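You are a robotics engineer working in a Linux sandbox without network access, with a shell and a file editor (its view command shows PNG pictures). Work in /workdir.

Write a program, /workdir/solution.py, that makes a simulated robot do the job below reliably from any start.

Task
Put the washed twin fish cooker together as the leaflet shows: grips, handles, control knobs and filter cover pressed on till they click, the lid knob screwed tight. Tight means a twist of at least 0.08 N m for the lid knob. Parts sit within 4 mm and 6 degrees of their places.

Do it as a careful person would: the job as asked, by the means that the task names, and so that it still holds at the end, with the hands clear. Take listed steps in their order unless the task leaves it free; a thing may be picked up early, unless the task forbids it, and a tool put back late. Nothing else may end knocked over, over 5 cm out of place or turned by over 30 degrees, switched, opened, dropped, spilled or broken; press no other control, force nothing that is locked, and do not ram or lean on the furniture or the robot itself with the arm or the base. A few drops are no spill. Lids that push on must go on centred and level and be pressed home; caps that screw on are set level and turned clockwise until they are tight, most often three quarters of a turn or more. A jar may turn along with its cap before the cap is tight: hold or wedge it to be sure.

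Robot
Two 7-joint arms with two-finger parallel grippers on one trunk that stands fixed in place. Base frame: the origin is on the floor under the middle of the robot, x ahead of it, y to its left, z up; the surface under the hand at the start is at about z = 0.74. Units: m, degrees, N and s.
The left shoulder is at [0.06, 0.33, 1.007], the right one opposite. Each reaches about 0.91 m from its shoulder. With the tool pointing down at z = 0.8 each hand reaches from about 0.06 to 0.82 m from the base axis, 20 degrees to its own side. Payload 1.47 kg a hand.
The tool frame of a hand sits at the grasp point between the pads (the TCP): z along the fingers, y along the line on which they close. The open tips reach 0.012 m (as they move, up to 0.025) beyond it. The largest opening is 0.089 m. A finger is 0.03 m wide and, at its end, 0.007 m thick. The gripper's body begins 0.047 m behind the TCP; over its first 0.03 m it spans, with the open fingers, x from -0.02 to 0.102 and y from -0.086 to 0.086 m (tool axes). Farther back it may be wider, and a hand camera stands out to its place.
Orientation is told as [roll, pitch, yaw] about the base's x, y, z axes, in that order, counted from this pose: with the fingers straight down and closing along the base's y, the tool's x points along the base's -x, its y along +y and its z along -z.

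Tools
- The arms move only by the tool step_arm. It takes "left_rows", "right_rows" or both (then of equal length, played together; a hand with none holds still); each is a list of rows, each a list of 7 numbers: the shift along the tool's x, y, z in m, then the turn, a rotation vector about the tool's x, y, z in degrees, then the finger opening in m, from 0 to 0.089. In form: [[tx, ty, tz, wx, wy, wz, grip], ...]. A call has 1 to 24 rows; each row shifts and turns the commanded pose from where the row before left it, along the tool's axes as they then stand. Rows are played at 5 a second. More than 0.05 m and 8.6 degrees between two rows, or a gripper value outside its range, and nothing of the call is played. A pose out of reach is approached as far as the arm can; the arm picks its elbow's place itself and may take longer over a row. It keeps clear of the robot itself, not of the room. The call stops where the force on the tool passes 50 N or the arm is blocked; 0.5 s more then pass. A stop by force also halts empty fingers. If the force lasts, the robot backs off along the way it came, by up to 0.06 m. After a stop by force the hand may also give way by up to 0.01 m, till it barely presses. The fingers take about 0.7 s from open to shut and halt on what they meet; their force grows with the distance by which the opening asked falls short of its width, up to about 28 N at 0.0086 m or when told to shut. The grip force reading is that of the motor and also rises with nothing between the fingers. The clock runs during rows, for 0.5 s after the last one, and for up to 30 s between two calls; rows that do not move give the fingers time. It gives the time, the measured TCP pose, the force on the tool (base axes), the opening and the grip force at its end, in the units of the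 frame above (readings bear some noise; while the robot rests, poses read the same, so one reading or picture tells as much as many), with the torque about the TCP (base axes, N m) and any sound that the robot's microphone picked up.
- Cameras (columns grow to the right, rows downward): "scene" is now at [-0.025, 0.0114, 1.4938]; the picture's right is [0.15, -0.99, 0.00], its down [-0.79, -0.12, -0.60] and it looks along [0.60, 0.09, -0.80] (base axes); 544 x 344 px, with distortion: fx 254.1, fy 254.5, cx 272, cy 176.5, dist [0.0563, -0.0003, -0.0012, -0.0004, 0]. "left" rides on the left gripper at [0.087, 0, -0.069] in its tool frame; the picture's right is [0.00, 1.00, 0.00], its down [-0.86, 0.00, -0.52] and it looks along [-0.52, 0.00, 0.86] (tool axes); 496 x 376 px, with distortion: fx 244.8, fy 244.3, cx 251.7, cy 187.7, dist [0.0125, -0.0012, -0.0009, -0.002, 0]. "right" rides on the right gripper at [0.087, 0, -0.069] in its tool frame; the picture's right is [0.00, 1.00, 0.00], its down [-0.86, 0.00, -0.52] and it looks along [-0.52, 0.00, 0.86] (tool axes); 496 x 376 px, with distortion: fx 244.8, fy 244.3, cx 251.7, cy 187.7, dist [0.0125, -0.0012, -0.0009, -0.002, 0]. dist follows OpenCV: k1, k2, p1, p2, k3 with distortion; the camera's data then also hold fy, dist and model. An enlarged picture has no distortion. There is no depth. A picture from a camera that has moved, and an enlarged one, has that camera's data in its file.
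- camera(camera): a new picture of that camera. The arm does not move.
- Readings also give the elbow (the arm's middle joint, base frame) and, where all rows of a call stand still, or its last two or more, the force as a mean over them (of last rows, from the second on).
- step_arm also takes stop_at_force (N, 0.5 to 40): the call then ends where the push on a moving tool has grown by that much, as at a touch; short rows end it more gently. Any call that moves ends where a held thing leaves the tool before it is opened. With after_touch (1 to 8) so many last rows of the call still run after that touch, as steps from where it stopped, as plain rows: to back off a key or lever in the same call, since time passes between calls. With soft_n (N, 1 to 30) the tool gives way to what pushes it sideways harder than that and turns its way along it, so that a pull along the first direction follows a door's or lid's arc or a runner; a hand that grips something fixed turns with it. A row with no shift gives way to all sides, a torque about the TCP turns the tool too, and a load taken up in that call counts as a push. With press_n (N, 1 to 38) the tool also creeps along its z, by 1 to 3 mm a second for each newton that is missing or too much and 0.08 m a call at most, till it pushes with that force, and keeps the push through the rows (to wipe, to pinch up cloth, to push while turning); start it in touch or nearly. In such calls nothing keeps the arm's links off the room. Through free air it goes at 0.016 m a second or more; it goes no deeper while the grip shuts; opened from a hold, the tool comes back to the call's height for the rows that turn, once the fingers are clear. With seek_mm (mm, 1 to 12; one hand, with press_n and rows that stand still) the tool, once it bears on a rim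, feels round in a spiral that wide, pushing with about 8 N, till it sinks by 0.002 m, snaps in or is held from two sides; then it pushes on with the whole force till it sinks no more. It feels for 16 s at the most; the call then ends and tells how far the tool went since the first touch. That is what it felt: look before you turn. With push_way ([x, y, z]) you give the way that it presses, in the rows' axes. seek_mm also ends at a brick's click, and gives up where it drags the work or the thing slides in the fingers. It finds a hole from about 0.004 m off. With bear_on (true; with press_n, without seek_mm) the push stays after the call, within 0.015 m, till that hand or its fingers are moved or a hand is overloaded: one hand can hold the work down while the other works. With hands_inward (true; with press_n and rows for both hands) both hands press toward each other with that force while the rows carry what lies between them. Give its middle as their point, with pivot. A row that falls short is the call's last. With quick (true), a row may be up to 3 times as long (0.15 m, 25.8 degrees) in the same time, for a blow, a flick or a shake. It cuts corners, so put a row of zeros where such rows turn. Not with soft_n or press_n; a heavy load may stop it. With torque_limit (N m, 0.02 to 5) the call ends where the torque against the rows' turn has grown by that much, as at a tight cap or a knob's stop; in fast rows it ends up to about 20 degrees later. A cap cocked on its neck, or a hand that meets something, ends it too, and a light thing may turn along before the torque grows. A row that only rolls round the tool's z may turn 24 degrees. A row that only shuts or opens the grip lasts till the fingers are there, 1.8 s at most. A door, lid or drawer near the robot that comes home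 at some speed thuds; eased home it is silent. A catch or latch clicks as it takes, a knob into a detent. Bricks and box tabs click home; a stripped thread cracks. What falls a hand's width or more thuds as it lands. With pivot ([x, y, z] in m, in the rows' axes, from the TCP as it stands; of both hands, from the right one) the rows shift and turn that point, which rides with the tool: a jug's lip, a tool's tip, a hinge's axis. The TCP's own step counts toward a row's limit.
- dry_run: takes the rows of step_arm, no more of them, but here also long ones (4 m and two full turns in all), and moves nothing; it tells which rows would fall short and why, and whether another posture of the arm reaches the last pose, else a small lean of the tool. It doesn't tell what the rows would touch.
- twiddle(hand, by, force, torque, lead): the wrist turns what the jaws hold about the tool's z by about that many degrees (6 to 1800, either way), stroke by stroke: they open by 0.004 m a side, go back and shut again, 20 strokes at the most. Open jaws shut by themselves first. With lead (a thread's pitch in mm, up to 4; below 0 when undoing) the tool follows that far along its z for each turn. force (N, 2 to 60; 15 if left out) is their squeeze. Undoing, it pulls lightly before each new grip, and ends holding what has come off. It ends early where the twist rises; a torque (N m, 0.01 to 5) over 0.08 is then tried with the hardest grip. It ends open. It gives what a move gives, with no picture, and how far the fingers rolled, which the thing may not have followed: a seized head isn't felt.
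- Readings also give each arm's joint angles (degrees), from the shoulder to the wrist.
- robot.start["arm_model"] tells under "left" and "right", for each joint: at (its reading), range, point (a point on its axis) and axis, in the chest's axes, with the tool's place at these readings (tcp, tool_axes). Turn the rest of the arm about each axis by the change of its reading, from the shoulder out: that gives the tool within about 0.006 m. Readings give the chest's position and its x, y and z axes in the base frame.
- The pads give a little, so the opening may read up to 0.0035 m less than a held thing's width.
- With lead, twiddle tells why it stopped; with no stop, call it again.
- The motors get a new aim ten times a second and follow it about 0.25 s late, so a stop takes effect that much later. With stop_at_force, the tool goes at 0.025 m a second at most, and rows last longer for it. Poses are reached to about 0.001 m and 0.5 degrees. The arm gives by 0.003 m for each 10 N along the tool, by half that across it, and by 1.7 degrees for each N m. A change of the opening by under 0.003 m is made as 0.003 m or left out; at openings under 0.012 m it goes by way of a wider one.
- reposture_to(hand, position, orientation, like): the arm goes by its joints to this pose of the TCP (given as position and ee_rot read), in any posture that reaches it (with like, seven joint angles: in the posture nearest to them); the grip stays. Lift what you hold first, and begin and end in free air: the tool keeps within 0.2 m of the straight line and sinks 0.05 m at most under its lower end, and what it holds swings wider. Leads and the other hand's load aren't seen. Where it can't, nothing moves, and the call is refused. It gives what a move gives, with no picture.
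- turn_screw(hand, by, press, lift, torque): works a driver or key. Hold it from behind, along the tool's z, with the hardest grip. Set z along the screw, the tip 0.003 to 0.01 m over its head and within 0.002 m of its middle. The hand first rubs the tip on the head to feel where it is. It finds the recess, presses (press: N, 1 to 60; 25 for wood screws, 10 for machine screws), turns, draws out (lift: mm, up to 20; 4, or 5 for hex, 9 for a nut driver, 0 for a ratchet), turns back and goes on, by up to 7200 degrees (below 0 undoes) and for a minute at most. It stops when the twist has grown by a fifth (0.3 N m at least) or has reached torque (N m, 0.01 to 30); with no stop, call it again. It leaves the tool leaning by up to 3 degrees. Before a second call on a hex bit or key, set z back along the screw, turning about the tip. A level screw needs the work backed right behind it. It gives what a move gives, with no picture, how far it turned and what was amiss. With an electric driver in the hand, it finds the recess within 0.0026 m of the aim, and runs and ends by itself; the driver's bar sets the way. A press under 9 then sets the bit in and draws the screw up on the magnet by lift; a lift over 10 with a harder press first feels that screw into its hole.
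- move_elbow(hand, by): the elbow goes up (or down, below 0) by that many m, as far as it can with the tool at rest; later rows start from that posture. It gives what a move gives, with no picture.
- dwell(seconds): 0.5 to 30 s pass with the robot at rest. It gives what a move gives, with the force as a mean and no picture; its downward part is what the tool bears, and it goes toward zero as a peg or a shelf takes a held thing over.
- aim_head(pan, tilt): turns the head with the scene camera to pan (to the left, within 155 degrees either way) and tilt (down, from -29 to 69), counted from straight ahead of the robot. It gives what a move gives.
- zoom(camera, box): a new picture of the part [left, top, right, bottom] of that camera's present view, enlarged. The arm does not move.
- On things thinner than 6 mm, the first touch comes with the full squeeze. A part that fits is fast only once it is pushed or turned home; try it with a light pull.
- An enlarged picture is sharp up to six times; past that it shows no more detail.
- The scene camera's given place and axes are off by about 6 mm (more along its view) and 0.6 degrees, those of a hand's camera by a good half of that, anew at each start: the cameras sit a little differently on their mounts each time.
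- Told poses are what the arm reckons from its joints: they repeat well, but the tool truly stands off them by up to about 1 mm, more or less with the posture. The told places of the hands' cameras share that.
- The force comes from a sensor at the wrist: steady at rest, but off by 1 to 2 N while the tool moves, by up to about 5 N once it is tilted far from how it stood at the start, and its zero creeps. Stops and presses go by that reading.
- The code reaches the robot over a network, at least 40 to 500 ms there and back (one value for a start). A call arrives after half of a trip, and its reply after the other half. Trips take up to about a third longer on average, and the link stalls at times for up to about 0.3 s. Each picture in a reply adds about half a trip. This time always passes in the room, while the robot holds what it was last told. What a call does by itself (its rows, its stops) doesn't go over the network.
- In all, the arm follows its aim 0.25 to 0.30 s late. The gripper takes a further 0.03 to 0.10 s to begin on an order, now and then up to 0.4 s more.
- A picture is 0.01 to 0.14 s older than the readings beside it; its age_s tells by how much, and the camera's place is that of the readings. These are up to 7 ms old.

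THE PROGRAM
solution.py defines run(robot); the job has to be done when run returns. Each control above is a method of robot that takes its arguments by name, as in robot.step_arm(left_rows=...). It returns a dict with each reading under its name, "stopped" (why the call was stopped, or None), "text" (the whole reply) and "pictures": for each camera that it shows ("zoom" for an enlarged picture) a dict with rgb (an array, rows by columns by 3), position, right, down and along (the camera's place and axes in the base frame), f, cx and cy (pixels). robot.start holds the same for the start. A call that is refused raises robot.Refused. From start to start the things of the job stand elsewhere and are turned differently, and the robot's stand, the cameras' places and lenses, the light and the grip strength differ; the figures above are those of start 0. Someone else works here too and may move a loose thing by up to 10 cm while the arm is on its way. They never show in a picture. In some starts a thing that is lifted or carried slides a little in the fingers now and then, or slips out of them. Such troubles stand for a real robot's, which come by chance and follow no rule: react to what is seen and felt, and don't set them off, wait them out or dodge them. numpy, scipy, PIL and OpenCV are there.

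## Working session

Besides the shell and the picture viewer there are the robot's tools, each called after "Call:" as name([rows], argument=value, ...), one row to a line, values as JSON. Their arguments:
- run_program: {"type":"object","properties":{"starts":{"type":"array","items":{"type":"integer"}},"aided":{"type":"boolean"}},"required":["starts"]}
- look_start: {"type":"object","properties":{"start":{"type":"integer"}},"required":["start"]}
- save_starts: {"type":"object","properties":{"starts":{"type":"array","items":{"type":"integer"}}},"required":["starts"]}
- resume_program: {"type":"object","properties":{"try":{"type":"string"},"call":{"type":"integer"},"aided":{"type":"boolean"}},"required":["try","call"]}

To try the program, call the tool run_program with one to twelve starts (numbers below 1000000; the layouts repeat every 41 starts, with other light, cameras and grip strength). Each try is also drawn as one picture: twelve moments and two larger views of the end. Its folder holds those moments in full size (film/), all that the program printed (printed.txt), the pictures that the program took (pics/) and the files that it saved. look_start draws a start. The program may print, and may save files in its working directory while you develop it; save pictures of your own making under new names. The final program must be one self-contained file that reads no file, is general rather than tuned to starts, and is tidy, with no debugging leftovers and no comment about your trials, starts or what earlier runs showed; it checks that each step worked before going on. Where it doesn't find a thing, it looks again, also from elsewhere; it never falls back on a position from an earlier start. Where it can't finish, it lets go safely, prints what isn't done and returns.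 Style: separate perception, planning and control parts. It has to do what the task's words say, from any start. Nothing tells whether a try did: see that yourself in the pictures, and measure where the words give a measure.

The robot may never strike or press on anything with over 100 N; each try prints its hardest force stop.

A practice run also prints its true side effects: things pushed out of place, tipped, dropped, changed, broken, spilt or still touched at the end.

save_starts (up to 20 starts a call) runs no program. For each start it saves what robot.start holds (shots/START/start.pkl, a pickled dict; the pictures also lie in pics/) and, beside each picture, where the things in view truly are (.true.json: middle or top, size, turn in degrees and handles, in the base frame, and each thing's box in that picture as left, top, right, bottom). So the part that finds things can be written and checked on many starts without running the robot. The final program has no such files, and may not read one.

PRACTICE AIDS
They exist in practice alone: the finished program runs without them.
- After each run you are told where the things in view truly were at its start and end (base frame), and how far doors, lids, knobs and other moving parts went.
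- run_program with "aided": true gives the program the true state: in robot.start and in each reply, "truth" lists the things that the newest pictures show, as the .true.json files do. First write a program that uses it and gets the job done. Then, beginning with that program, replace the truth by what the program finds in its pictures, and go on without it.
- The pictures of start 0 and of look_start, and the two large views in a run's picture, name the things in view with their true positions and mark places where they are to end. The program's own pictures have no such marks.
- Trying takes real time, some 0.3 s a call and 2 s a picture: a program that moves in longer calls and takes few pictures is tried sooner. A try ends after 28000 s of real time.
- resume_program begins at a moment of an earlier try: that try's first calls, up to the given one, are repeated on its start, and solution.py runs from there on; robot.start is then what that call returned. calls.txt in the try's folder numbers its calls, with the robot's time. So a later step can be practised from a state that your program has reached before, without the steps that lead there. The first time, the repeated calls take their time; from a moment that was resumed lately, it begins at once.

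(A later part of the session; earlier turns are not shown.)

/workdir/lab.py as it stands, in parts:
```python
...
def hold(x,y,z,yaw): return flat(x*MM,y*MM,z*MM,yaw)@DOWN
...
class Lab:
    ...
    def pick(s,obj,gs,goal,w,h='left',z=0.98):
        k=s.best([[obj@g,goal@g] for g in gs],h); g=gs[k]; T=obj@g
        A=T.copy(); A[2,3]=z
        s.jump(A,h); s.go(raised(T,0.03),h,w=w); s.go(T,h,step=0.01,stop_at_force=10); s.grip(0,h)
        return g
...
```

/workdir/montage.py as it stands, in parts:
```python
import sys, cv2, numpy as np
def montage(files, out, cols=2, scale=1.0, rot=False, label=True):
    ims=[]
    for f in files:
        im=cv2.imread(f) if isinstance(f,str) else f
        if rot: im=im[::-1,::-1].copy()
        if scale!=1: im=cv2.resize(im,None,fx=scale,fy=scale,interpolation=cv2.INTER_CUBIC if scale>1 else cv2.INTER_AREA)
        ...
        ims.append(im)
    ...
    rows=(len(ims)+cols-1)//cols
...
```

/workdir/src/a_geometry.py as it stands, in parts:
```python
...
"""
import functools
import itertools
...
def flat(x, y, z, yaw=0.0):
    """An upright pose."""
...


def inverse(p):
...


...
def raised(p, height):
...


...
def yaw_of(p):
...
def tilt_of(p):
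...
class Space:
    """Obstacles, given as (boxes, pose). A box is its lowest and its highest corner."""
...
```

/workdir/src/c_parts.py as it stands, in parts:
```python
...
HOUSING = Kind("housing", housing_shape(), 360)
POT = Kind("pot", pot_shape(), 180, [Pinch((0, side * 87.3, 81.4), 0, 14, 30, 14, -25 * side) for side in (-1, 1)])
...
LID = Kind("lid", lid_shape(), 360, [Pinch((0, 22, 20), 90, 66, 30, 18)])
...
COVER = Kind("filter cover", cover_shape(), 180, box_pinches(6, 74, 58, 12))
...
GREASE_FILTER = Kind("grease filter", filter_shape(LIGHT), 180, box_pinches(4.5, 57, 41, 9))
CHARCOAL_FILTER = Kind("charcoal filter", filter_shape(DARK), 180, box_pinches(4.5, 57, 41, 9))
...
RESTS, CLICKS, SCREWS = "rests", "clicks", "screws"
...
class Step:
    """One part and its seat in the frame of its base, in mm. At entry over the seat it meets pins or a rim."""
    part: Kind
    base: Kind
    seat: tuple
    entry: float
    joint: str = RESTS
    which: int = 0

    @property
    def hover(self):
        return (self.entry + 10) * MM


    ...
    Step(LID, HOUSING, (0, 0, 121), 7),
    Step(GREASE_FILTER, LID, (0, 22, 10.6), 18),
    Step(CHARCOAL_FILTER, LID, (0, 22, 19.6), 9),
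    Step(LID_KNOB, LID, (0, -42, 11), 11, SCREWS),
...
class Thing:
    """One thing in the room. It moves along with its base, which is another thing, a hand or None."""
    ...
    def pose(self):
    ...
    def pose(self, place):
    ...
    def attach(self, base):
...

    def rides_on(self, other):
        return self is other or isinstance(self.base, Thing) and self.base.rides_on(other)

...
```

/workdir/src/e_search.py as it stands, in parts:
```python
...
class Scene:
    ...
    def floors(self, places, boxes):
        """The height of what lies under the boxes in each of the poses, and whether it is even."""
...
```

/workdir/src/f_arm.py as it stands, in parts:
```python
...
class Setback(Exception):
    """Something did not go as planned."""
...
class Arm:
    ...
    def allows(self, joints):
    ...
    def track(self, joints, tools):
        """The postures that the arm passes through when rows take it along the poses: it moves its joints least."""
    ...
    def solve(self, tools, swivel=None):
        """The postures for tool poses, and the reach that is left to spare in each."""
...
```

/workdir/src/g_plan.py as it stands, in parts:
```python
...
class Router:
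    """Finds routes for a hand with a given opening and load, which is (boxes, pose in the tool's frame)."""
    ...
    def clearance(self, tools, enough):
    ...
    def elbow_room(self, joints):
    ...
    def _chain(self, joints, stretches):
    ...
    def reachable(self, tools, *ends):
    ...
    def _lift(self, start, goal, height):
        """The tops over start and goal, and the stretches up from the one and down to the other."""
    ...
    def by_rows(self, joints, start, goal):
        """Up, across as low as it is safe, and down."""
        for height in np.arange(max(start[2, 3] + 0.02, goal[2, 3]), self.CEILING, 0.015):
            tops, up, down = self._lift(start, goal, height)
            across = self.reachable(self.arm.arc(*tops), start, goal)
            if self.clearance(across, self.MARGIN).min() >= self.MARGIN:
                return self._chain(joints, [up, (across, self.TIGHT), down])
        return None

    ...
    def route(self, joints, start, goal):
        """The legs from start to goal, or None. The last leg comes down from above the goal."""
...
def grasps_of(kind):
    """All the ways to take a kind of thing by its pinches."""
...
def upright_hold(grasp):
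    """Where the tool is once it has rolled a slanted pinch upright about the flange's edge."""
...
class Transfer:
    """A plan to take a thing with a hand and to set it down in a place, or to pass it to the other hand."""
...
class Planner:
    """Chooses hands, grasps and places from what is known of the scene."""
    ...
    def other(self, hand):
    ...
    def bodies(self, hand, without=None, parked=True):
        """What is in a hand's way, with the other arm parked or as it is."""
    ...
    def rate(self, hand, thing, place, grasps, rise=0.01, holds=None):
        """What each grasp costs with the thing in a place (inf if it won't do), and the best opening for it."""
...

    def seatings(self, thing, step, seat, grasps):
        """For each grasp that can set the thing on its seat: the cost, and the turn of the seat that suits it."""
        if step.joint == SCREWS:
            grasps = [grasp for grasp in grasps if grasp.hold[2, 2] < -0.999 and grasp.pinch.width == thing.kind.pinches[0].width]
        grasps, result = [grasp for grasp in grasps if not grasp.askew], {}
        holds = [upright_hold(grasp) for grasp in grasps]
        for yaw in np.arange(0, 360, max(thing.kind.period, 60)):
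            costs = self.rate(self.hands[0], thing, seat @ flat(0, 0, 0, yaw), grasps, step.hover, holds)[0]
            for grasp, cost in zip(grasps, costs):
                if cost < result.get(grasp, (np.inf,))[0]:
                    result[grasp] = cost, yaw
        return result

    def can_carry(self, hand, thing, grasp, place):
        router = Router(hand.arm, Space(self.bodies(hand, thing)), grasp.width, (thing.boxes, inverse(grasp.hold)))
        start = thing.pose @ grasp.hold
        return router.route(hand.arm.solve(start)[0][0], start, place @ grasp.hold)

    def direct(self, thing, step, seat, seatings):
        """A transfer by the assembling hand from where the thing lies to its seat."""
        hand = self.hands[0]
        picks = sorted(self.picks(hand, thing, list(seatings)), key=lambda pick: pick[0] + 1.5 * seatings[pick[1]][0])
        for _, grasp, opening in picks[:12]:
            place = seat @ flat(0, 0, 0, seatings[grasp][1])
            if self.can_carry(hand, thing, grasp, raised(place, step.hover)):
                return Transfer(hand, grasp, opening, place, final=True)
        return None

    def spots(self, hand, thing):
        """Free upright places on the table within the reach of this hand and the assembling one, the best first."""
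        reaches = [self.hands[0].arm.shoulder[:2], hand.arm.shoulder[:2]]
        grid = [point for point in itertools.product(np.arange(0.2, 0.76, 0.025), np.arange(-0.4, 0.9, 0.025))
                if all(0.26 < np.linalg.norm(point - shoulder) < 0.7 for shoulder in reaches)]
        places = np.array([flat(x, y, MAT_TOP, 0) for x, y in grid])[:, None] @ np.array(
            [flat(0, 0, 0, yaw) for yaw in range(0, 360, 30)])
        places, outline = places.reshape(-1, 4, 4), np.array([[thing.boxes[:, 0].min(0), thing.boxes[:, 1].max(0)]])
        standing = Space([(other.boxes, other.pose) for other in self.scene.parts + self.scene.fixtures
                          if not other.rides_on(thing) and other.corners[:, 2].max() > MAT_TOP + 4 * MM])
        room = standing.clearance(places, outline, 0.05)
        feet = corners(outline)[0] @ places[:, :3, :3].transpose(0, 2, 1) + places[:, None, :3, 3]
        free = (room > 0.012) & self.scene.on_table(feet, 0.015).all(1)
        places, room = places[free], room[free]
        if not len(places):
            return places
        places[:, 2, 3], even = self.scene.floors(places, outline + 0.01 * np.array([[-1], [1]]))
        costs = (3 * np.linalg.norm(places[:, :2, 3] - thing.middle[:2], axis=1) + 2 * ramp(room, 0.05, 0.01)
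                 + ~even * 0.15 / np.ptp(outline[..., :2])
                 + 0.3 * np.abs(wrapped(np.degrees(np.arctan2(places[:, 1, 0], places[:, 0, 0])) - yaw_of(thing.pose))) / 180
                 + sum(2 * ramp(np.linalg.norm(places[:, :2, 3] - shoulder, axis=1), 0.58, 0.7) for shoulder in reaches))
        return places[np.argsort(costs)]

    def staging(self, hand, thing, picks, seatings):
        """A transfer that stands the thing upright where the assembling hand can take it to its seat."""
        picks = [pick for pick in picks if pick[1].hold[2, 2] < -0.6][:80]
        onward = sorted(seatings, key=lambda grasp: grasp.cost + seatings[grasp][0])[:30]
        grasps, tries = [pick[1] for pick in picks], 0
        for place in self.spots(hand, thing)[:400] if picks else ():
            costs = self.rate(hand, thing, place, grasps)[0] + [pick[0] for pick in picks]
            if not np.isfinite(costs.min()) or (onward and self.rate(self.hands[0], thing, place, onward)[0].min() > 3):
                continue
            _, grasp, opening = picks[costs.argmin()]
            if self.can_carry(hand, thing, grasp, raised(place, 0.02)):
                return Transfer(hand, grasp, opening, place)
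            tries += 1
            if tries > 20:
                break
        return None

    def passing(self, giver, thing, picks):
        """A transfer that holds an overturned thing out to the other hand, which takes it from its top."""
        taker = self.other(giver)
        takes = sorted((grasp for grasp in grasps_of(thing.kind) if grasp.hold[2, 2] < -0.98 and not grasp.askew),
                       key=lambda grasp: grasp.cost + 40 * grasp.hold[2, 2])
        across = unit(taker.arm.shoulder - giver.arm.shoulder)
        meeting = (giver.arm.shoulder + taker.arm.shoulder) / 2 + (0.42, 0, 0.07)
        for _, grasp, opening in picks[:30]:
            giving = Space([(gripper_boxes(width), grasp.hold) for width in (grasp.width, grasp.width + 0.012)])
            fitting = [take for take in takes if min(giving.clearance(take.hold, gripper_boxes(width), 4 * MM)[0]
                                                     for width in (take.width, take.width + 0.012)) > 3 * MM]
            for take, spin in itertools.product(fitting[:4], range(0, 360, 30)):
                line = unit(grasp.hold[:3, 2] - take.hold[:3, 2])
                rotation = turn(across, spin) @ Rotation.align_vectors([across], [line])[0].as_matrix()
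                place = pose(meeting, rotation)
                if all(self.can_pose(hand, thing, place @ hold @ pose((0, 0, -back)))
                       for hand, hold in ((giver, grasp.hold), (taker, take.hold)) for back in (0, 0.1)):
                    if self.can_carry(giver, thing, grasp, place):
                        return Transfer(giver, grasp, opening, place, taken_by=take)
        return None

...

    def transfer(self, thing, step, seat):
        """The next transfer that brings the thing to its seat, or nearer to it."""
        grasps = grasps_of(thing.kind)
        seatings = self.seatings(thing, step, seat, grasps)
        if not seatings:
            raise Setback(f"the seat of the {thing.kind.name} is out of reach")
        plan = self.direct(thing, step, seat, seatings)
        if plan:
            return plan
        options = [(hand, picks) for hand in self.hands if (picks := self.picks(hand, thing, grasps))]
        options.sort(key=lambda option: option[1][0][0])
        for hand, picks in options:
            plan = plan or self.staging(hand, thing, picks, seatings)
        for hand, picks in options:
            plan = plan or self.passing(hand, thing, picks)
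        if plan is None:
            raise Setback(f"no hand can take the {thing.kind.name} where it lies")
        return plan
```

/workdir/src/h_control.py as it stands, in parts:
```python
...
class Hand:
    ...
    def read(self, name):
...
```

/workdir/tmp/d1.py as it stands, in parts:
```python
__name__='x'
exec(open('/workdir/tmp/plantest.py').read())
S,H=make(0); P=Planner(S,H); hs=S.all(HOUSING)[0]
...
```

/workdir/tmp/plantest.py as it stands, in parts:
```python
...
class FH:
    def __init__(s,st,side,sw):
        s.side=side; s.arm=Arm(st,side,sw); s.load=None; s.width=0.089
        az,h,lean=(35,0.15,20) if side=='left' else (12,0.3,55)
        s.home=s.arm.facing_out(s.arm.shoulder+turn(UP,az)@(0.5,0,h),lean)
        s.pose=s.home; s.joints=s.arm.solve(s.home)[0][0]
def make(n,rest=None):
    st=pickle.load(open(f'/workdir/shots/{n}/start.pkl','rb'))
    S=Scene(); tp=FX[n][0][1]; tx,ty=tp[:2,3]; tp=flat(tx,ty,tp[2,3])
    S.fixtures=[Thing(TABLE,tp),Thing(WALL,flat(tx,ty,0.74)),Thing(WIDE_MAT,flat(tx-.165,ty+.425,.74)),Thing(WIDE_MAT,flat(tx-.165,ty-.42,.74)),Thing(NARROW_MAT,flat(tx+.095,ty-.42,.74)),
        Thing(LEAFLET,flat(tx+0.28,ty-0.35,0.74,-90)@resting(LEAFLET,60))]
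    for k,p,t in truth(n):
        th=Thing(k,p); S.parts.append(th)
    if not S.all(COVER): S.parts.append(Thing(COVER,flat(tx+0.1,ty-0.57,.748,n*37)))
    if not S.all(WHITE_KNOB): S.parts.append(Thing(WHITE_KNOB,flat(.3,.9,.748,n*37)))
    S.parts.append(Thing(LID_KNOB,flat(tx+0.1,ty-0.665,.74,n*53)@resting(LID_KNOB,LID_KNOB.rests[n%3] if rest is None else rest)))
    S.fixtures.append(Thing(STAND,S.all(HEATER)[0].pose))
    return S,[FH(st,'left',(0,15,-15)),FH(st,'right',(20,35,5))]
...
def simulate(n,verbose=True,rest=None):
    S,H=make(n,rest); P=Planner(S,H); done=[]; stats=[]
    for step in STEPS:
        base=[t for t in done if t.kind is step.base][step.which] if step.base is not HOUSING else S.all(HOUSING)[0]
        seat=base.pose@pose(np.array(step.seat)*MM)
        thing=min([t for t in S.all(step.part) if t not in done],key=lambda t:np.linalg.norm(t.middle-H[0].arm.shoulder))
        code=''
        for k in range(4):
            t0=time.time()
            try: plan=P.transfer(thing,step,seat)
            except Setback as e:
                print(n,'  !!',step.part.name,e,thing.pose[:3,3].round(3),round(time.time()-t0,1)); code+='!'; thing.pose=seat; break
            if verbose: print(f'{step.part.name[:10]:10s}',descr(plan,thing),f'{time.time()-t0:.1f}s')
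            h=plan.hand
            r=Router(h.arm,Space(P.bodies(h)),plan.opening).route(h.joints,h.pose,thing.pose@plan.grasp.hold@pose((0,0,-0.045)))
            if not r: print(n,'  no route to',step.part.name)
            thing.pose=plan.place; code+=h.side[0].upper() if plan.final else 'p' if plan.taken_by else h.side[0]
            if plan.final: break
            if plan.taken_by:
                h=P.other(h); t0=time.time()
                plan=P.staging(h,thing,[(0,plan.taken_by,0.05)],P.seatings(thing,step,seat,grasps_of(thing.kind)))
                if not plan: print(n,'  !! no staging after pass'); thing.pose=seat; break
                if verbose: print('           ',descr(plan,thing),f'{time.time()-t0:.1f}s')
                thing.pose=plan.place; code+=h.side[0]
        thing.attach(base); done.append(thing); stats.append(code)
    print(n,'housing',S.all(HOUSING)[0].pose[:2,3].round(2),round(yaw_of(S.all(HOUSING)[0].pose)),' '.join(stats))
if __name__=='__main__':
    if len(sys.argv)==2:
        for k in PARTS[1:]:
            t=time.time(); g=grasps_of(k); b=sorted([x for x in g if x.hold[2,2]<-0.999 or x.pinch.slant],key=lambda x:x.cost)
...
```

```bash
cd /workdir && python3 - <<'EOF'
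import re
s=open('src/g_plan.py').read()
old=s[s.index("    def seatings(self"):s.index("    def can_carry")]
new='''    def seatings(self, thing, step, seat):
        """The ways in which the assembling hand can set the thing on its seat, as (cost, grasp, place)."""
        grasps = [grasp for grasp in grasps_of(thing.kind) if not grasp.askew
                  and (step.joint == RESTS or grasp.pinch.centre == thing.kind.pinches[0].centre)
                  and (step.joint != SCREWS or grasp.hold[2, 2] < -0.999)]
        hand, result = self.hands[0], []
        for yaw in np.arange(0, 360, max(thing.kind.period, 60)):
            place = raised(seat, step.drop * MM) @ flat(0, 0, 0, yaw)
            costs = self.rate(hand, thing, place, grasps, step.hover, [upright_hold(grasp) for grasp in grasps])[0]
            if thing.kind is POT:
                costs += self.rate(hand, thing, raised(place, step.hover), grasps, 0.07)[0] / 4
            result += [(cost, grasp, place) for cost, grasp in zip(costs, grasps) if np.isfinite(cost)]
        return sorted(result, key=lambda way: way[0] + way[1].cost)

'''
s=s.replace(old,new)
old=s[s.index("    def direct(self"):s.index("    def spots")]
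new='''    def direct(self, thing, step, seatings, limit):
        """A transfer by the assembling hand from where the thing lies to its seat, if one costs less than the limit."""
        hand = self.hands[0]
        picks = {grasp: (cost, opening) for cost, grasp, opening in self.picks(hand, thing, list({way[1]: 0 for way in seatings}))}
        ways = [(picks[grasp][0] + 1.5 * cost, grasp, place) for cost, grasp, place in seatings if grasp in picks]
        for cost, grasp, place in sorted(ways, key=lambda way: way[0])[:12]:
            if cost < limit and self.can_carry(hand, thing, grasp, raised(place, step.hover)):
                return Transfer(hand, grasp, picks[grasp][1], place, final=True)
        return None

'''
s=s.replace(old,new)
s=s.replace("onward = sorted(seatings, key=lambda grasp: grasp.cost + seatings[grasp][0])[:30]","onward = list({way[1]: 0 for way in seatings})[:30]")
old=s[s.index("    def transfer(self"):]
new='''    def transfer(self, thing, step, seat, choosy):
        """The next transfer that brings the thing to its seat, or nearer to it. A choosy plan shuns awkward grasps."""
        seatings = self.seatings(thing, step, seat)
        if not seatings:
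            raise Setback(f"the seat of the {thing.kind.name} is out of reach")
        easiest = 1.5 * seatings[0][0] + seatings[0][1].cost
        plan = self.direct(thing, step, seatings, easiest + 3 if choosy else np.inf)
        if plan:
            return plan
        options = [(hand, picks) for hand in self.hands if (picks := self.picks(hand, thing, grasps_of(thing.kind)))]
        options.sort(key=lambda option: option[1][0][0])
        for hand, picks in options:
            plan = plan or self.staging(hand, thing, picks, seatings)
        plan = plan or self.direct(thing, step, seatings, np.inf)
        for hand, picks in options:
            plan = plan or self.passing(hand, thing, picks)
        if plan is None:
            raise Setback(f"no hand can take the {thing.kind.name} where it lies")
        return plan
'''
s=s.replace(old,new)
s=s.replace('''    def can_carry(self, hand, thing, grasp, place):
        router = Router(hand.arm, Space(self.bodies(hand, thing)), grasp.width, (thing.boxes, inverse(grasp.hold)))
        start = thing.pose @ grasp.hold
        return router.route(hand.arm.solve(start)[0][0], start, place @ grasp.hold)
''','''    def can_carry(self, hand, thing, grasp, place):
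        """Whether there are routes to the thing and, with it, on to the place."""
        space, start = Space(self.bodies(hand, thing)), thing.pose @ grasp.hold
        router = Router(hand.arm, space, grasp.width, (thing.boxes, inverse(grasp.hold)))
        if hand.load is thing:
            return router.route(hand.joints, start, place @ grasp.hold)
        legs = Router(hand.arm, space, grasp.width).route(hand.arm.solve(hand.home)[0][0], hand.home, start)
        return legs and router.route(legs[-1].joints[-1], start, place @ grasp.hold)
''')
open('src/g_plan.py','w').write(s)
s=open('src/c_parts.py').read()
s=s.replace('''    """One part and its seat in the frame of its base, in mm. At entry over the seat it meets pins or a rim."""
''','''    """One part and its seat in the frame of its base, in mm.

    At entry over the seat it meets pins or a rim. Where the fingers can't follow, it is let go at drop over the seat.
    """
''')
s=s.replace("    which: int = 0\n","    which: int = 0\n    drop: float = 0.0\n")
s=s.replace("return (self.entry + 10) * MM","return (self.entry - self.drop + 10) * MM")
s=s.replace("Step(GREASE_FILTER, LID, (0, 22, 10.6), 18)","Step(GREASE_FILTER, LID, (0, 22, 10.6), 18, drop=16)")
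s=s.replace("Step(CHARCOAL_FILTER, LID, (0, 22, 19.6), 9)","Step(CHARCOAL_FILTER, LID, (0, 22, 19.6), 9, drop=7)")
open('src/c_parts.py','w').write(s)
s=open('tmp/plantest.py').read()
s=s.replace("P.transfer(thing,step,seat)","P.transfer(thing,step,seat,k==0)").replace("P.seatings(thing,step,seat,grasps_of(thing.kind))","P.seatings(thing,step,seat)")
s=s.replace("            if plan.final: break","            if plan.final: thing.pose=raised(thing.pose,-step.drop*MM); break")
s=s.replace("h=P.other(h); t0=time.time()","h=P.other(h); t0=time.time(); h.load=thing; h.joints=h.arm.solve(thing.pose@plan.taken_by.hold)[0][0]")
s=s.replace("                if not plan: print(n,'  !! no staging","                h.load=None; h.joints=h.arm.solve(h.home)[0][0]\n                if not plan: print(n,'  !! no staging")
s=s.replace("    if len(sys.argv)==2:\n","    if 0:\n")
open('tmp/plantest.py','w').write(s)
EOF
python3 tmp/plantest.py 0
```

```text
drip cup   l FINAL hold=[0.0, 0.0, 45.0] yaw=180 tilt=0/0 open=56/43 from=[0.34, 0.64] to=[0.69, 0.13] 0.4s
side grip  l FINAL hold=[0.0, 0.0, 18.0] yaw=180 tilt=0/0 open=89/84 from=[0.34, 0.49] to=[0.56, 0.4] 0.4s
side grip  l FINAL hold=[0.0, 0.0, 18.0] yaw=180 tilt=0/0 open=89/84 from=[0.33, 0.59] to=[0.6, 0.12] 0.3s
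pot        l FINAL hold=[0.0, 95.0, 98.0] yaw=180 tilt=25/25 open=36/14 from=[0.59, 0.86] to=[0.6, 0.26] 0.2s
heater     l FINAL hold=[0.0, 88.0, 122.0] yaw=180 tilt=0/0 open=70/48 from=[0.52, 0.56] to=[0.65, 0.27] 0.4s
red knob   l FINAL hold=[0.0, 0.0, 32.0] yaw=90 tilt=0/0 open=52/30 from=[0.28, 0.91] to=[0.73, 0.32] 0.3s
white knob l FINAL hold=[-2.0, 0.0, 30.0] yaw=180 tilt=5/5 open=52/30 from=[0.33, 0.8] to=[0.74, 0.24] 0.4s
guard      r stage hold=[0.0, 0.0, 60.0] yaw=-90 tilt=0/0 open=26/4 from=[0.53, -0.36] to=[0.38, 0.28] 0.8s
guard      l FINAL hold=[0.0, 0.0, 60.0] yaw=90 tilt=0/0 open=26/4 from=[0.38, 0.28] to=[0.6, 0.26] 0.4s
basket     l FINAL hold=[0.0, -61.0, 88.0] yaw=90 tilt=0/0 open=46/24 from=[0.34, 0.14] to=[0.59, 0.31] 0.3s
basket     r stage hold=[0.0, -61.0, 88.0] yaw=-90 tilt=0/0 open=46/24 from=[0.34, -0.25] to=[0.35, 0.15] 1.9s
basket     l FINAL hold=[0.0, -61.0, 88.0] yaw=90 tilt=0/0 open=46/24 from=[0.35, 0.15] to=[0.6, 0.21] 0.3s
handle     l stage hold=[0.0, 47.0, 30.0] yaw=-90 tilt=5/5 open=46/24 from=[0.71, -0.01] to=[0.42, 0.18] 0.9s
handle     l FINAL hold=[0.0, 45.0, 30.0] yaw=90 tilt=0/0 open=37/24 from=[0.42, 0.18] to=[0.46, 0.3] 0.1s
handle     l stage hold=[-5.0, 45.0, 34.0] yaw=-90 tilt=12/12 open=50/28 from=[0.77, -0.01] to=[0.42, 0.18] 0.7s
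handle     l FINAL hold=[-0.0, 43.0, 30.0] yaw=-90 tilt=5/5 open=37/24 from=[0.42, 0.18] to=[0.47, 0.19] 0.1s
lid        l FINAL hold=[0.0, 23.0, 32.0] yaw=90 tilt=5/5 open=88/66 from=[0.54, -0.06] to=[0.6, 0.26] 0.3s
grease fil r stage hold=[-0.0, -2.0, 26.0] yaw=-90 tilt=5/5 open=79/57 from=[0.74, -0.13] to=[0.52, 0.0] 0.4s
grease fil l FINAL hold=[0.0, 0.0, 31.0] yaw=0 tilt=0/0 open=63/41 from=[0.52, 0.0] to=[0.63, 0.27] 0.1s
charcoal f r stage hold=[0.0, 0.0, 26.0] yaw=90 tilt=0/0 open=79/57 from=[0.74, -0.2] to=[0.5, -0.05] 0.4s
charcoal f l FINAL hold=[0.0, 0.0, 31.0] yaw=0 tilt=0/0 open=63/41 from=[0.5, -0.05] to=[0.63, 0.27] 0.2s
lid knob   r stage hold=[0.0, 3.0, 38.0] yaw=90 tilt=10/10 open=56/34 from=[0.74, -0.4] to=[0.47, -0.07] 0.8s
lid knob   l FINAL hold=[0.0, 0.0, 38.0] yaw=60 tilt=0/0 open=56/34 from=[0.47, -0.07] to=[0.56, 0.26] 0.3s
filter cov r stage hold=[0.0, 0.0, 22.0] yaw=-90 tilt=0/0 open=89/74 from=[0.74, -0.31] to=[0.47, -0.07] 0.7s
filter cov l FINAL hold=[0.0, 0.0, 22.0] yaw=-90 tilt=0/0 open=89/74 from=[0.47, -0.07] to=[0.63, 0.27] 0.5s
0 housing [0.6  0.26] -82 L L L L L L L rL L rL lL lL L rL rL rL rL
```

```bash
cd /workdir && sed -i 's/18, drop=16)/18, drop=19)/; s/9, drop=7)/9, drop=10)/' src/c_parts.py && (time python3 tmp/plantest.py 0 1 2 3 4 5 6 7 8 9 > tmp/o1.txt 2>&1) 2>&1 | grep real & cd /workdir; python3 tmp/plantest.py 10 11 12 13 14 15 16 17 18 19 > tmp/o2.txt 2>&1; wait; cat tmp/o1.txt tmp/o2.txt
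```

```text
real	2m53.947s
0 housing [0.6  0.26] -82 L L L L L L L rL L rL lL lL L rL rL rL rL
1 housing [0.58 0.24] 161 L lL L L L L L rL L rL L rL L rL rL plL rL
2   !! lid knob no hand can take the lid knob where it lies [ 0.746 -0.413  0.747] 0.6
2 housing [0.63 0.27] 168 L lL L L L L L rL L rL L lL L rL rL ! rL
3   !! basket no hand can take the basket where it lies [ 0.285 -0.257  0.748] 10.8
3 housing [0.59 0.23] 91 L lL L L L L L rL L ! L L L rL rL rL rL
4 housing [0.5  0.22] -15 L L L L L L L rrrr L rL L L lrrr rL rL plL rL
5   !! basket no hand can take the basket where it lies [ 0.285 -0.261  0.748] 10.5
5 housing [0.56 0.26] -94 L L L L L L L rL L ! L L L rL rL rL rL
6 housing [0.62 0.26] 174 L L L L L L L rL L rL L rL L rL rL rL rL
7   !! basket no hand can take the basket where it lies [ 0.28  -0.249  0.748] 9.8
7 housing [0.51 0.26] -90 L L L L L L L rL L ! L L L rL rL plL rL
8   !! basket no hand can take the basket where it lies [ 0.289 -0.3    0.748] 10.5
8   !! lid knob no hand can take the lid knob where it lies [ 0.705 -0.461  0.747] 2.1
8 housing [0.54 0.2 ] -93 L L L L L L L rL L ! L L L rL rL ! rL
9   !! red knob no hand can take the red knob where it lies [0.259 0.838 0.737] 0.2
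9 housing [0.53 0.25] -88 L L L L L ! L rL L L L rL L rL rL rL rL
10 housing [0.54 0.17] 175 L lL lL L L L L lL L rL L rL L rL rL plL rL
11   !! charcoal filter no hand can take the charcoal filter where it lies [ 0.664 -0.365  0.748] 0.1
11   !! lid knob no hand can take the lid knob where it lies [ 0.684 -0.389  0.747] 7.2
11   !! filter cover no hand can take the filter cover where it lies [ 0.684 -0.294  0.748] 5.8
11 housing [0.54 0.29] -162 L lL L L L L L rL L rL L L L rL ! ! !
12 housing [0.58 0.16] -85 L L L L L L L rL L rL rL rL L rL rL rL rL
13   no route to basket
13 housing [0.52 0.21] -92 L L L L L L L rL L rL L L L rL rL plL rL
14   !! lid knob no hand can take the lid knob where it lies [ 0.746 -0.41   0.747] 2.4
14 housing [0.57 0.27] -88 L L L L L L L rL L rL L lL L rL rL ! rL
15 housing [0.55 0.28] -91 L L L L L L L L L rrrr L L L rL rL rL rL
16   !! white knob no hand can take the white knob where it lies [0.3   0.803 0.737] 0.1
16   !! charcoal filter no hand can take the charcoal filter where it lies [ 0.721 -0.366  0.748] 0.1
16 housing [0.62 0.25] -87 L L L L L L ! rL L rrrr lL lL L rL ! plL rL
17 housing [0.58 0.18] -92 L L L L L L L rL L rL rL rL L rL rL rL rL
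18 housing [0.56 0.28] -170 L L L L L L L rL L rrL L L L rL rL rL rL
19 housing [0.5  0.27] -96 L lL L L L L L rL L rrrr L L L rL rL plL rL
```

```bash
cd /workdir && cat > tmp/d2.py <<'EOF'
import sys; A=sys.argv; __name__='x'
exec(open('/workdir/tmp/plantest.py').read())
def advance(n,upto,rest=None):
    S,H=make(n,rest); P=Planner(S,H); done=[]
    for i,step in enumerate(STEPS):
        base=[t for t in done if t.kind is step.base][step.which] if step.base is not HOUSING else S.all(HOUSING)[0]
        seat=base.pose@pose(np.array(step.seat)*MM)
        thing=min([t for t in S.all(step.part) if t not in done],key=lambda t:np.linalg.norm(t.middle-H[0].arm.shoulder))
        if i==upto: return S,H,P,thing,step,seat
        thing.pose=seat; thing.attach(base); done.append(thing)
def why(R,joints,a,b):
    print('  start clr',R.clearance(a,0.02).round(4),'goal clr',R.clearance(b,0.02).round(4),'j',joints.round(),R.arm.solve(b)[0].round(),R.arm.solve(b)[1].round(3))
    for h in np.arange(max(a[2,3]+0.02,b[2,3]),R.CEILING,0.015):
        tops,up,down=R._lift(a,b,h); ac=R.reachable(R.arm.arc(*tops),a,b)
        if R.clearance(ac,R.MARGIN).min()>=R.MARGIN: break
    j=joints
    for nm,(tools,m) in (('up',up),('across',(ac,0.002)),('down',down)):
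        po=R.arm.track(j,tools); print('  ',nm,round(h,3),'clr',R.clearance(tools,0.02).min().round(4),round(m,4),'allows',R.arm.allows(po).all(),'room',R.elbow_room(po).min().round(3),'arrive',round(gap(R.arm.tools(po[-1])[0],tools[-1])[0],4),po[-1].round()); j=po[-1]
if A[0].endswith('d2.py'):
    S,H,P,thing,step,seat=advance(int(A[1]),int(A[2]))
    print(thing.kind.name,thing.pose[:3,3].round(3),round(yaw_of(thing.pose)))
    se=P.seatings(thing,step,seat); print('seatings',len(se),[(round(c,1),round(g.cost,1),round(yaw_of(g.hold)),round(tilt_of(g.hold))) for c,g,p in se[:4]])
    for h in H:
        pk=P.picks(h,thing,grasps_of(thing.kind)); print(h.side,len(pk),[(round(c,1),(g.hold[:3,3]/MM).round().tolist(),round(yaw_of(g.hold)),round(tilt_of(g.hold))) for c,g,o in pk[:3]])
        if not pk: continue
        g=pk[0][1]; sp=Space(P.bodies(h,thing)); a=thing.pose@g.hold
        legs=Router(h.arm,sp,g.width).route(h.joints,h.home,a); print(' to',legs and [(l.swing,l.joints[-1].round().tolist()) for l in legs])
        if not legs: why(Router(h.arm,sp,g.width),h.joints,h.home,a); continue
        spots=P.spots(h,thing); print(' spots',len(spots),[(p[:2,3].round(2).tolist(),round(yaw_of(p))) for p in spots[:5]])
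        k=0
        for p in spots[:400]:
            c=P.rate(h,thing,p,[g])[0][0]; c2=P.rate(H[0],thing,p,list({w[1]:0 for w in se})[:30])[0].min()
            if np.isfinite(c) and c2<3:
                print(' spot',p[:2,3].round(2),round(yaw_of(p)),round(c,1),round(c2,1)); why(Router(h.arm,sp,g.width,(thing.boxes,inverse(g.hold))),legs[-1].joints[-1],a,raised(p,0.02)@g.hold); k+=1
                if k>1: break
EOF
python3 tmp/d2.py 3 9; python3 tmp/d2.py 15 9
```

```text
basket [ 0.285 -0.257  0.748] 1
seatings 85 [(np.float64(0.0), np.float64(0.0), -90, 180), (np.float64(0.2), np.float64(0.0), -90, 175), (np.float64(0.2), np.float64(0.0), -90, 175), (np.float64(0.0), np.float64(0.3), -90, 180)]
left 241 [(np.float64(0.1), [0.0, -60.0, 86.0], -90, 175), (np.float64(0.1), [0.0, -61.0, 88.0], -90, 180), (np.float64(0.1), [0.0, -60.0, 88.0], -90, 175)]
 to None
  start clr [0.02] goal clr [0.02] j [-35. -11.  -0. 104.   0.  67.  -0.] [[ 70.  47.  -0.  71.   2.  57. -20.]] [0.056]
basket [ 0.289 -0.25   0.748] 0
seatings 81 [(np.float64(0.0), np.float64(0.0), 90, 180), (np.float64(0.2), np.float64(0.0), 90, 175), (np.float64(0.2), np.float64(0.0), 90, 175), (np.float64(0.0), np.float64(0.3), 90, 180)]
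left 250 [(np.float64(0.0), [0.0, -61.0, 88.0], -90, 180), (np.float64(0.0), [0.0, -60.0, 86.0], -90, 175), (np.float64(0.1), [0.0, -60.0, 88.0], -90, 175)]
 to None
  start clr [0.02] goal clr [0.02] j [-35. -11.  -0. 104.   0.  67.  -0.] [[ 70.  51.  -0.  63.   0.  66. -20.]] [0.04]Traceback (most recent call last):
  File "/workdir/tmp/d2.py", line 28, in <module>
    if not legs: why(Router(h.arm,sp,g.width),h.joints,h.home,a); continue
                 ~~~^^^^^^^^^^^^^^^^^^^^^^^^^^^^^^^^^^^^^^^^^^^^
  File "/workdir/tmp/d2.py", line 17, in why
    for nm,(tools,m) in (('up',up),('across',(ac,0.002)),('down',down)):
                               ^^
UnboundLocalError: cannot access local variable 'up' where it is not associated with a value
Traceback (most recent call last):
  File "/workdir/tmp/d2.py", line 28, in <module>
    if not legs: why(Router(h.arm,sp,g.width),h.joints,h.home,a); continue
                 ~~~^^^^^^^^^^^^^^^^^^^^^^^^^^^^^^^^^^^^^^^^^^^^
  File "/workdir/tmp/d2.py", line 17, in why
    for nm,(tools,m) in (('up',up),('across',(ac,0.002)),('down',down)):
                               ^^
UnboundLocalError: cannot access local variable 'up' where it is not associated with a value
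```

```bash
cd /workdir && python3 - <<'EOF'
s=open('src/g_plan.py').read()
s=s.replace("""        for height in np.arange(max(start[2, 3] + 0.02, goal[2, 3]), self.CEILING, 0.015):
""","""        for height in np.arange(min(max(start[2, 3] + 0.02, goal[2, 3]), self.CEILING - MM), self.CEILING, 0.015):
""")
open('src/g_plan.py','w').write(s)
s=open('tmp/d2.py').read()
s=s.replace("np.arange(max(a[2,3]+0.02,b[2,3]),R.CEILING,0.015)","np.arange(min(max(a[2,3]+0.02,b[2,3]),R.CEILING-MM),R.CEILING,0.015)")
s=s.replace("if A[0].endswith","""def whyswing(R,joints,a,b):
    for h in (1.02,1.09):
        _,up,down=R._lift(a,b,h); first=R._chain(joints,[up]); 
        if not first: print('   no up'); continue
        for sw in R.arm.swivels:
            po=R.arm.solve(down[0][0],sw)[0][0]; last=R._chain(po,[down]); J=np.linspace(first[0].joints[-1],po,20); T=R.arm.tools(J)
            print('   swing',h,sw,po.round(),R.arm.allows(po),bool(last),'clr',R.clearance(T,0.03).min().round(3),'room',R.elbow_room(J).min().round(3),'downclr',R.clearance(down[0],0.03).min().round(3),R.elbow_room(R.arm.track(po,down[0])).min().round(3))
if A[0].endswith""")
s=s.replace("h.joints,h.home,a); continue","h.joints,h.home,a); whyswing(Router(h.arm,sp,g.width),h.joints,h.home,a); continue")
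open('tmp/d2.py','w').write(s)
EOF
python3 tmp/d2.py 3 9
```

```text
basket [ 0.285 -0.257  0.748] 1
seatings 85 [(np.float64(0.0), np.float64(0.0), -90, 180), (np.float64(0.2), np.float64(0.0), -90, 175), (np.float64(0.2), np.float64(0.0), -90, 175), (np.float64(0.0), np.float64(0.3), -90, 180)]
left 241 [(np.float64(0.1), [0.0, -60.0, 86.0], -90, 175), (np.float64(0.1), [0.0, -61.0, 88.0], -90, 180), (np.float64(0.1), [0.0, -60.0, 88.0], -90, 175)]
 to None
  start clr [0.02] goal clr [0.02] j [-35. -11.  -0. 104.   0.  67.  -0.] [[ 70.  47.  -0.  71.   2.  57. -20.]] [0.056]
   up 1.159 clr 0.02 0.002 allows True room 0.171 arrive 0.0 [-35. -11.   0. 103.   0.  67.  -0.]
   across 1.159 clr -0.0713 0.002 allows True room -0.073 arrive 0.0 [ 52.  38.  40.  44. -26.  83. -10.]
   down 1.159 clr -0.0615 0.002 allows True room -0.071 arrive 0.0 [ 48.  53.  36.  70. -30.  61.  -4.]
   swing 1.02 0 [ 70.  45.  -0.  45.   2.  85. -19.] True True clr -0.007 room -0.022 downclr 0.03 -0.022
   swing 1.02 15 [ 62.  46.  19.  45. -13.  85. -14.] True True clr -0.013 room -0.018 downclr 0.03 -0.018
   swing 1.02 -15 [ 79.  46. -19.  45.  16.  86. -24.] True True clr -0.007 room -0.026 downclr 0.03 -0.026
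   swing 1.09 0 [ 70.  39.   0.  45.   2.  84. -19.] True False clr -0.036 room -0.043 downclr -0.033 -0.043
   swing 1.09 15 [ 61.  40.  21.  45. -13.  84. -14.] True False clr -0.036 room -0.041 downclr -0.033 -0.041
   swing 1.09 -15 [ 79.  40. -21.  45.  16.  85. -24.] True False clr -0.034 room -0.048 downclr -0.033 -0.048
right 224 [(np.float64(0.8), [0.0, -59.0, 86.0], -90, 170), (np.float64(0.8), [0.0, -59.0, 86.0], 90, 170), (np.float64(0.8), [0.0, -58.0, 88.0], 90, 170)]
 to None
  start clr [0.02] goal clr [0.02] j [-20. -30.  23. 113.  25.  41. -17.] [[-10. -42.  28. 173.  11.  47.  92.]] [0.476]
   up 1.159 clr 0.02 0.002 allows True room 0.087 arrive 0.0 [-20. -30.  23. 113.  25.  41. -17.]
   across 1.159 clr 0.02 0.002 allows True room 0.104 arrive 0.0 [-58. -47.  38. 113.  19. 102.  65.]
   down 1.159 clr 0.02 0.002 allows True room -0.018 arrive 0.0 [-38. -63.  62. 170.  48.  63.  64.]
   swing 1.02 20 [-17. -38.  22. 139.   3.  76.  89.] True False clr 0.03 room 0.087 downclr 0.03 0.014
   swing 1.02 35 [-35. -44.  34. 139.  13.  78.  78.] True False clr 0.03 room 0.087 downclr 0.03 0.001
   swing 1.02 5 [  4. -35.   6. 139.  -7.  77.  99.] True False clr 0.03 room 0.03 downclr 0.03 0.002
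   swing 1.09 20 [-17. -36.  20. 127.   1.  87.  88.] True False clr 0.03 room 0.087 downclr 0.03 0.014
   swing 1.09 35 [-35. -42.  31. 127.  10.  88.  78.] True False clr 0.03 room 0.087 downclr 0.03 0.002
   swing 1.09 5 [  4. -34.   5. 127.  -7.  88.  98.] True False clr 0.03 room 0.029 downclr 0.03 0.002
```

```bash
cd /workdir && python3 montage.py runs/020_start{1,3,5,8}/film/01*.png -c 2 -s 0.9 && python3 -c "
import cv2; print(cv2.imread('tmp/m.png').shape)"
```

```text
(720, 1152, 3)
```

View /workdir/tmp/m.png

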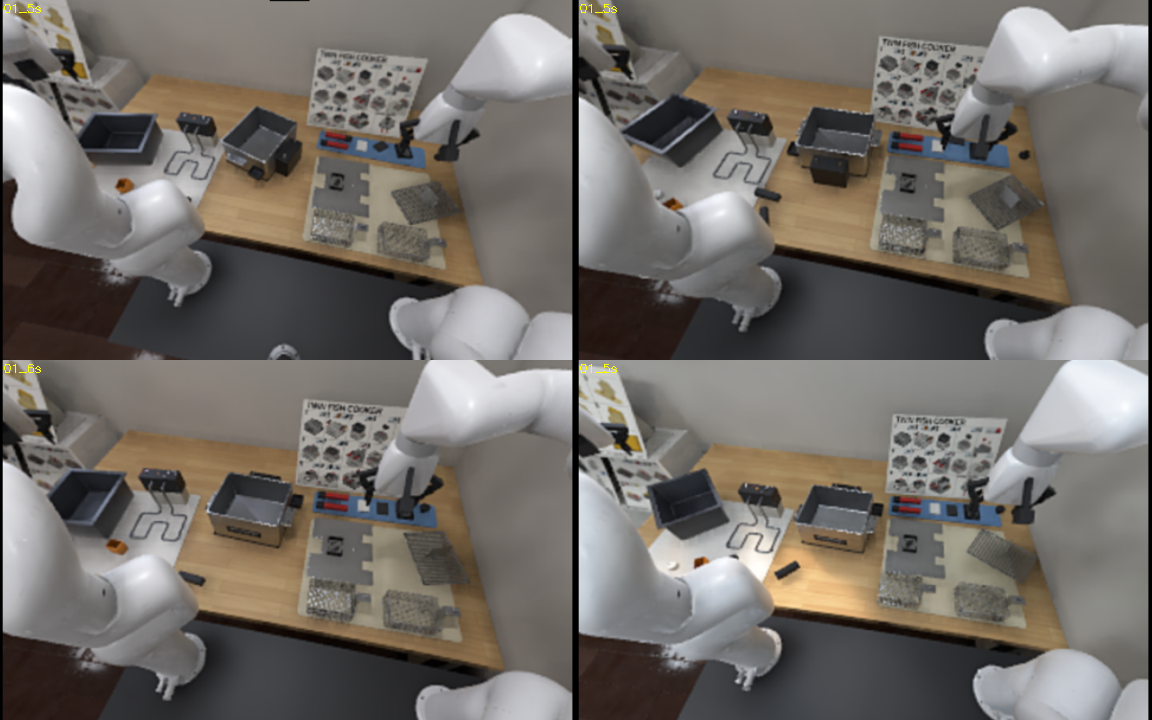

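```bash
cd /workdir && python3 - <<'EOF'
s=open('src/g_plan.py').read()
old=s[s.index("    def staging(self"):s.index("    def passing(self")]
new='''    def staging(self, hand, thing, step, picks, seatings):
        """A transfer that stands the thing upright where the assembling hand can take it to its seat."""
        picks = [pick for pick in picks if pick[1].hold[2, 2] < -0.6][:80]
        onward, grasps = list({way[1]: 0 for way in seatings})[:30], [pick[1] for pick in picks]
        tries = 0
        for place in self.spots(hand, thing)[:500] if picks else ():
            costs = self.rate(hand, thing, place, grasps)[0] + [pick[0] for pick in picks]
            if not np.isfinite(costs.min()) or self.rate(self.hands[0], thing, place, onward)[0].min() > 2.5:
                continue
            _, grasp, opening = picks[costs.argmin()]
            if self.can_carry(hand, thing, grasp, raised(place, 0.02)):
                with thing.supposed_at(place):
                    if self.direct(thing, step, seatings, True):
                        return Transfer(hand, grasp, opening, place)
            tries += 1
            if tries > 25:
                break
        return None

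'''
s=s.replace(old,new)
s=s.replace('''    def direct(self, thing, step, seatings, limit):
        """A transfer by the assembling hand from where the thing lies to its seat, if one costs less than the limit."""
        hand = self.hands[0]
''','''    def direct(self, thing, step, seatings, choosy):
        """A transfer by the assembling hand from where the thing lies to its seat. A choosy one shuns awkward grasps."""
        hand, limit = self.hands[0], 1.5 * seatings[0][0] + seatings[0][1].cost + (3 if choosy else np.inf)
''')
s=s.replace('''        easiest = 1.5 * seatings[0][0] + seatings[0][1].cost
        plan = self.direct(thing, step, seatings, easiest + 3 if choosy else np.inf)
''','''        plan = self.direct(thing, step, seatings, choosy)
''')
s=s.replace("self.staging(hand, thing, picks, seatings)","self.staging(hand, thing, step, picks, seatings)").replace("self.direct(thing, step, seatings, np.inf)","self.direct(thing, step, seatings, False)")
s=s.replace('or nearer to it. A choosy plan shuns awkward grasps."""','or nearer to it."""')
open('src/g_plan.py','w').write(s)
s=open('src/c_parts.py').read()
s=s.replace('''    def rides_on(self''','''    @contextlib.contextmanager
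    def supposed_at(self, place):
        base, offset = self.base, self.offset
        self.base, self.offset = None, place
        try:
            yield
        finally:
            self.base, self.offset = base, offset

    def rides_on(self''')
open('src/c_parts.py','w').write(s)
s=open('src/a_geometry.py').read()
s=s.replace("import functools","import contextlib\nimport functools")
open('src/a_geometry.py','w').write(s)
s=open('src/g_plan.py').read()
s=s.replace("if hand.load is thing:","if thing.base is hand:")
open('src/g_plan.py','w').write(s)
s=open('tmp/plantest.py').read()
s=s.replace("az,h,lean=(35,0.15,20) if side=='left' else (12,0.3,55)","az,r,h,lean=(35,0.5,0.15,20) if side=='left' else (12,0.45,0.55,90)").replace("@(0.5,0,h)","@(r,0,h)")
s=s.replace("P.staging(h,thing,[","P.staging(h,thing,step,[").replace("h.load=thing; h.joints=h.arm.solve(thing.pose@plan.taken_by.hold)[0][0]","h.pose=thing.pose@plan.taken_by.hold; h.joints=h.arm.solve(h.pose)[0][0]; thing.attach(h)").replace("h.load=None; h.joints=h.arm.solve(h.home)[0][0]\n","thing.attach(None); h.pose=h.home; h.joints=h.arm.solve(h.home)[0][0]\n")
s=s.replace("    if not S.all(COVER): S.parts.append(Thing(COVER,flat(tx+0.1,ty-0.57,.748,n*37)))","""    for th in S.parts:
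        if th.kind is not HOUSING: th.pose=raised(th.pose,S.floors([th.pose],th.boxes)[0][0]-th.pose[2,3])
    if not S.all(COVER):
        for dy in (-0.57,-0.5,-0.43,-0.36):
            c=Thing(COVER,flat(tx+0.1,ty+dy,.748,n*37))
            if min(np.linalg.norm(c.middle-o.middle) for o in S.parts)>0.07: break
        S.parts.append(c)""")
s=s.replace("flat(tx+0.1,ty-0.665,.74,n*53)","flat(tx+0.1+0.07*(n in (11,16)),ty-0.665,.74,n*53)")
open('tmp/plantest.py','w').write(s)
EOF
python3 tmp/d2.py 3 9 | cut -c1-250; python3 tmp/d2.py 2 15 | cut -c1-250;  python3 tmp/d2.py 8 15 | cut -c1-250
```

```text
basket [ 0.285 -0.257  0.748] 1
seatings 85 [(np.float64(0.0), np.float64(0.0), -90, 180), (np.float64(0.2), np.float64(0.0), -90, 175), (np.float64(0.2), np.float64(0.0), -90, 175), (np.float64(0.0), np.float64(0.3), -90, 180)]
left 241 [(np.float64(0.1), [0.0, -60.0, 86.0], -90, 175), (np.float64(0.1), [0.0, -61.0, 88.0], -90, 180), (np.float64(0.1), [0.0, -60.0, 88.0], -90, 175)]
 to [(False, [-35.0, -11.0, 0.0, 104.0, 0.0, 67.0, -0.0]), (True, [70.0, 45.0, -0.0, 45.0, 2.0, 85.0, -19.0]), (False, [70.0, 47.0, 0.0, 71.0, 2.0, 57.0, -20.0])]
 spots 2613 [([0.28, 0.15], 90), ([0.3, 0.2], 0), ([0.32, 0.2], 0), ([0.3, 0.2], 30), ([0.3, 0.2], -30)]
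 spot [0.3 0.2] 0 0.0 0.0
  start clr [-0.] goal clr [0.02] j [ 70.  47.   0.  71.   2.  57. -20.] [[ 36. -23.  -0. 162.   7.  38. -59.]] [0.416]
   up 0.869 clr 0.0117 -0.0005 allows True room 0.039 arrive 0.0 [ 70.  45.   0.  69.   2.  61. -20.]
   across 0.869 clr 0.02 0.002 allows True room 0.062 arrive 0.0 [ 46. -27. -11. 160.  -1.  43. -53.]
   down 0.869 clr 0.02 0.002 allows True room 0.056 arrive 0.0 [ 47. -23. -12. 162.  -1.  38. -53.]
 spot [0.32 0.2 ] 0 0.0 0.0
  start clr [-0.] goal clr [0.02] j [ 70.  47.   0.  71.   2.  57. -20.] [[ 34. -18.  -0. 158.   7.  37. -62.]] [0.397]
   up 0.869 clr 0.0117 -0.0005 allows True room 0.039 arrive 0.0 [ 70.  45.   0.  69.   2.  61. -20.]
   across 0.869 clr 0.02 0.002 allows True room 0.064 arrive 0.0 [ 45. -22. -12. 157.  -0.  42. -56.]
   down 0.869 clr 0.02 0.002 allows True room 0.064 arrive 0.0 [ 45. -18. -12. 158.   1.  37. -57.]
right 224 [(np.float64(0.8), [0.0, -59.0, 86.0], -90, 170), (np.float64(0.8), [0.0, -59.0, 86.0], 90, 170), (np.float64(0.8), [0.0, -58.0, 88.0], 90, 170)]
 to None
  start clr [0.02] goal clr [0.02] j [-13. -30.  16.  97.  30.  23. -20.] [[-10. -42.  28. 173.  11.  47.  92.]] [0.476]
   up 1.159 clr 0.02 0.002 allows True room 0.07 arrive 0.0 [-13. -30.  16.  97.  30.  23. -20.]
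   across 1.159 clr 0.02 0.002 allows True room 0.09 arrive 0.0 [-65. -51.  39. 112.  22. 104.  60.]
   down 1.159 clr 0.02 0.002 allows True room -0.017 arrive 0.0 [-42. -70.  66. 169.  54.  69.  60.]
   swing 1.02 20 [-17. -38.  22. 139.   3.  76.  89.] True False clr 0.03 room 0.07 downclr 0.03 0.014
   swing 1.02 35 [-35. -44.  34. 139.  13.  78.  78.] True False clr 0.03 room 0.07 downclr 0.03 0.001
   swing 1.02 5 [  4. -35.   6. 139.  -7.  77.  99.] True False clr 0.03 room 0.03 downclr 0.03 0.002
   swing 1.09 20 [-17. -36.  20. 127.   1.  87.  88.] True False clr 0.03 room 0.07 downclr 0.03 0.014
   swing 1.09 35 [-35. -42.  31. 127.  10.  88.  78.] True False clr 0.03 room 0.07 downclr 0.03 0.002
   swing 1.09 5 [  4. -34.   5. 127.  -7.  88.  98.] True False clr 0.03 room 0.029 downclr 0.03 0.002
lid knob [ 0.746 -0.413  0.747] 106
seatings 396 [(np.float64(0.0), np.float64(0.0), -120, 180), (np.float64(0.0), np.float64(0.0), -90, 180), (np.float64(0.0), np.float64(0.0), 90, 180), (np.float64(0.0), np.float64(0.0), -60, 180)]
left 0 []
right 4 [(np.float64(1.5), [0.0, 22.0, 25.0], -90, 100), (np.float64(1.8), [0.0, 22.0, 25.0], 90, 100), (np.float64(2.6), [0.0, 24.0, 26.0], -90, 100)]
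 to None
  start clr [0.02] goal clr [0.0027] j [-13. -30.  16.  97.  30.  23. -20.] [[ 11.  52. -26.  82.  43.  39. -50.]] [0.083]
   up 1.159 clr 0.02 0.002 allows True room 0.069 arrive 0.0 [-13. -30.  16.  97.  30.  23. -20.]
   across 1.159 clr 0.0106 0.002 allows True room -0.026 arrive 0.0 [-14.  35.  11.  46.   1.  76. -23.]
   down 1.159 clr 0.0027 0.002 allows True room -0.029 arrive 0.0 [-16.  48.  10.  84.   1.  32. -27.]
   swing 1.02 20 [ 10.  38. -31.  65.  29.  67. -37.] True True clr -0.001 room -0.016 downclr 0.003 -0.008
   swing 1.02 35 [ 20.  43. -51.  64.  44.  72. -43.] True True clr -0.025 room -0.031 downclr 0.003 0.001
   swing 1.02 5 [ -4.  34.  -8.  66.  14.  64. -30.] True True clr 0.007 room -0.019 downclr 0.003 -0.019
   swing 1.09 20 [  4.  40. -28.  48.  27.  80. -33.] True True clr -0.007 room -0.027 downclr 0.003 -0.015
   swing 1.09 35 [ 11.  44. -46.  47.  42.  84. -37.] True True clr -0.036 room -0.048 downclr 0.003 -0.008
   swing 1.09 5 [ -5.  38.  -7.  48.  13.  78. -27.] True True clr 0.007 room -0.022 downclr 0.003 -0.023
lid knob [ 0.705 -0.461  0.747] 64
seatings 432 [(np.float64(0.0), np.float64(0.0), 60, 180), (np.float64(0.0), np.float64(0.0), 90, 180), (np.float64(0.0), np.float64(0.0), 120, 180), (np.float64(0.0), np.float64(0.0), 0, 180)]
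left 0 []
right 22 [(np.float64(0.5), [0.0, 20.0, 29.0], -90, 110), (np.float64(0.5), [0.0, 18.0, 28.0], -90, 110), (np.float64(0.6), [0.0, 22.0, 25.0], -90, 100)]
 to [(False, [-13.0, -30.0, 16.0, 97.0, 30.0, 23.0, -20.0]), (True, [0.0, 0.0, 0.0, 100.0, 0.0, 70.0, -7.0]), (True, [6.0, 39.0, -30.0, 59.0, 17.0, 78.0, 7.0]), (False, [7.0, 50.0, -25.0, 81.0, 23.0, 46.0, 2.0])]
 spots 2724 [([0.45, -0.1], 60), ([0.47, -0.07], 60), ([0.38, -0.15], 60), ([0.4, -0.12], 60), ([0.42, -0.12], 60)]
```

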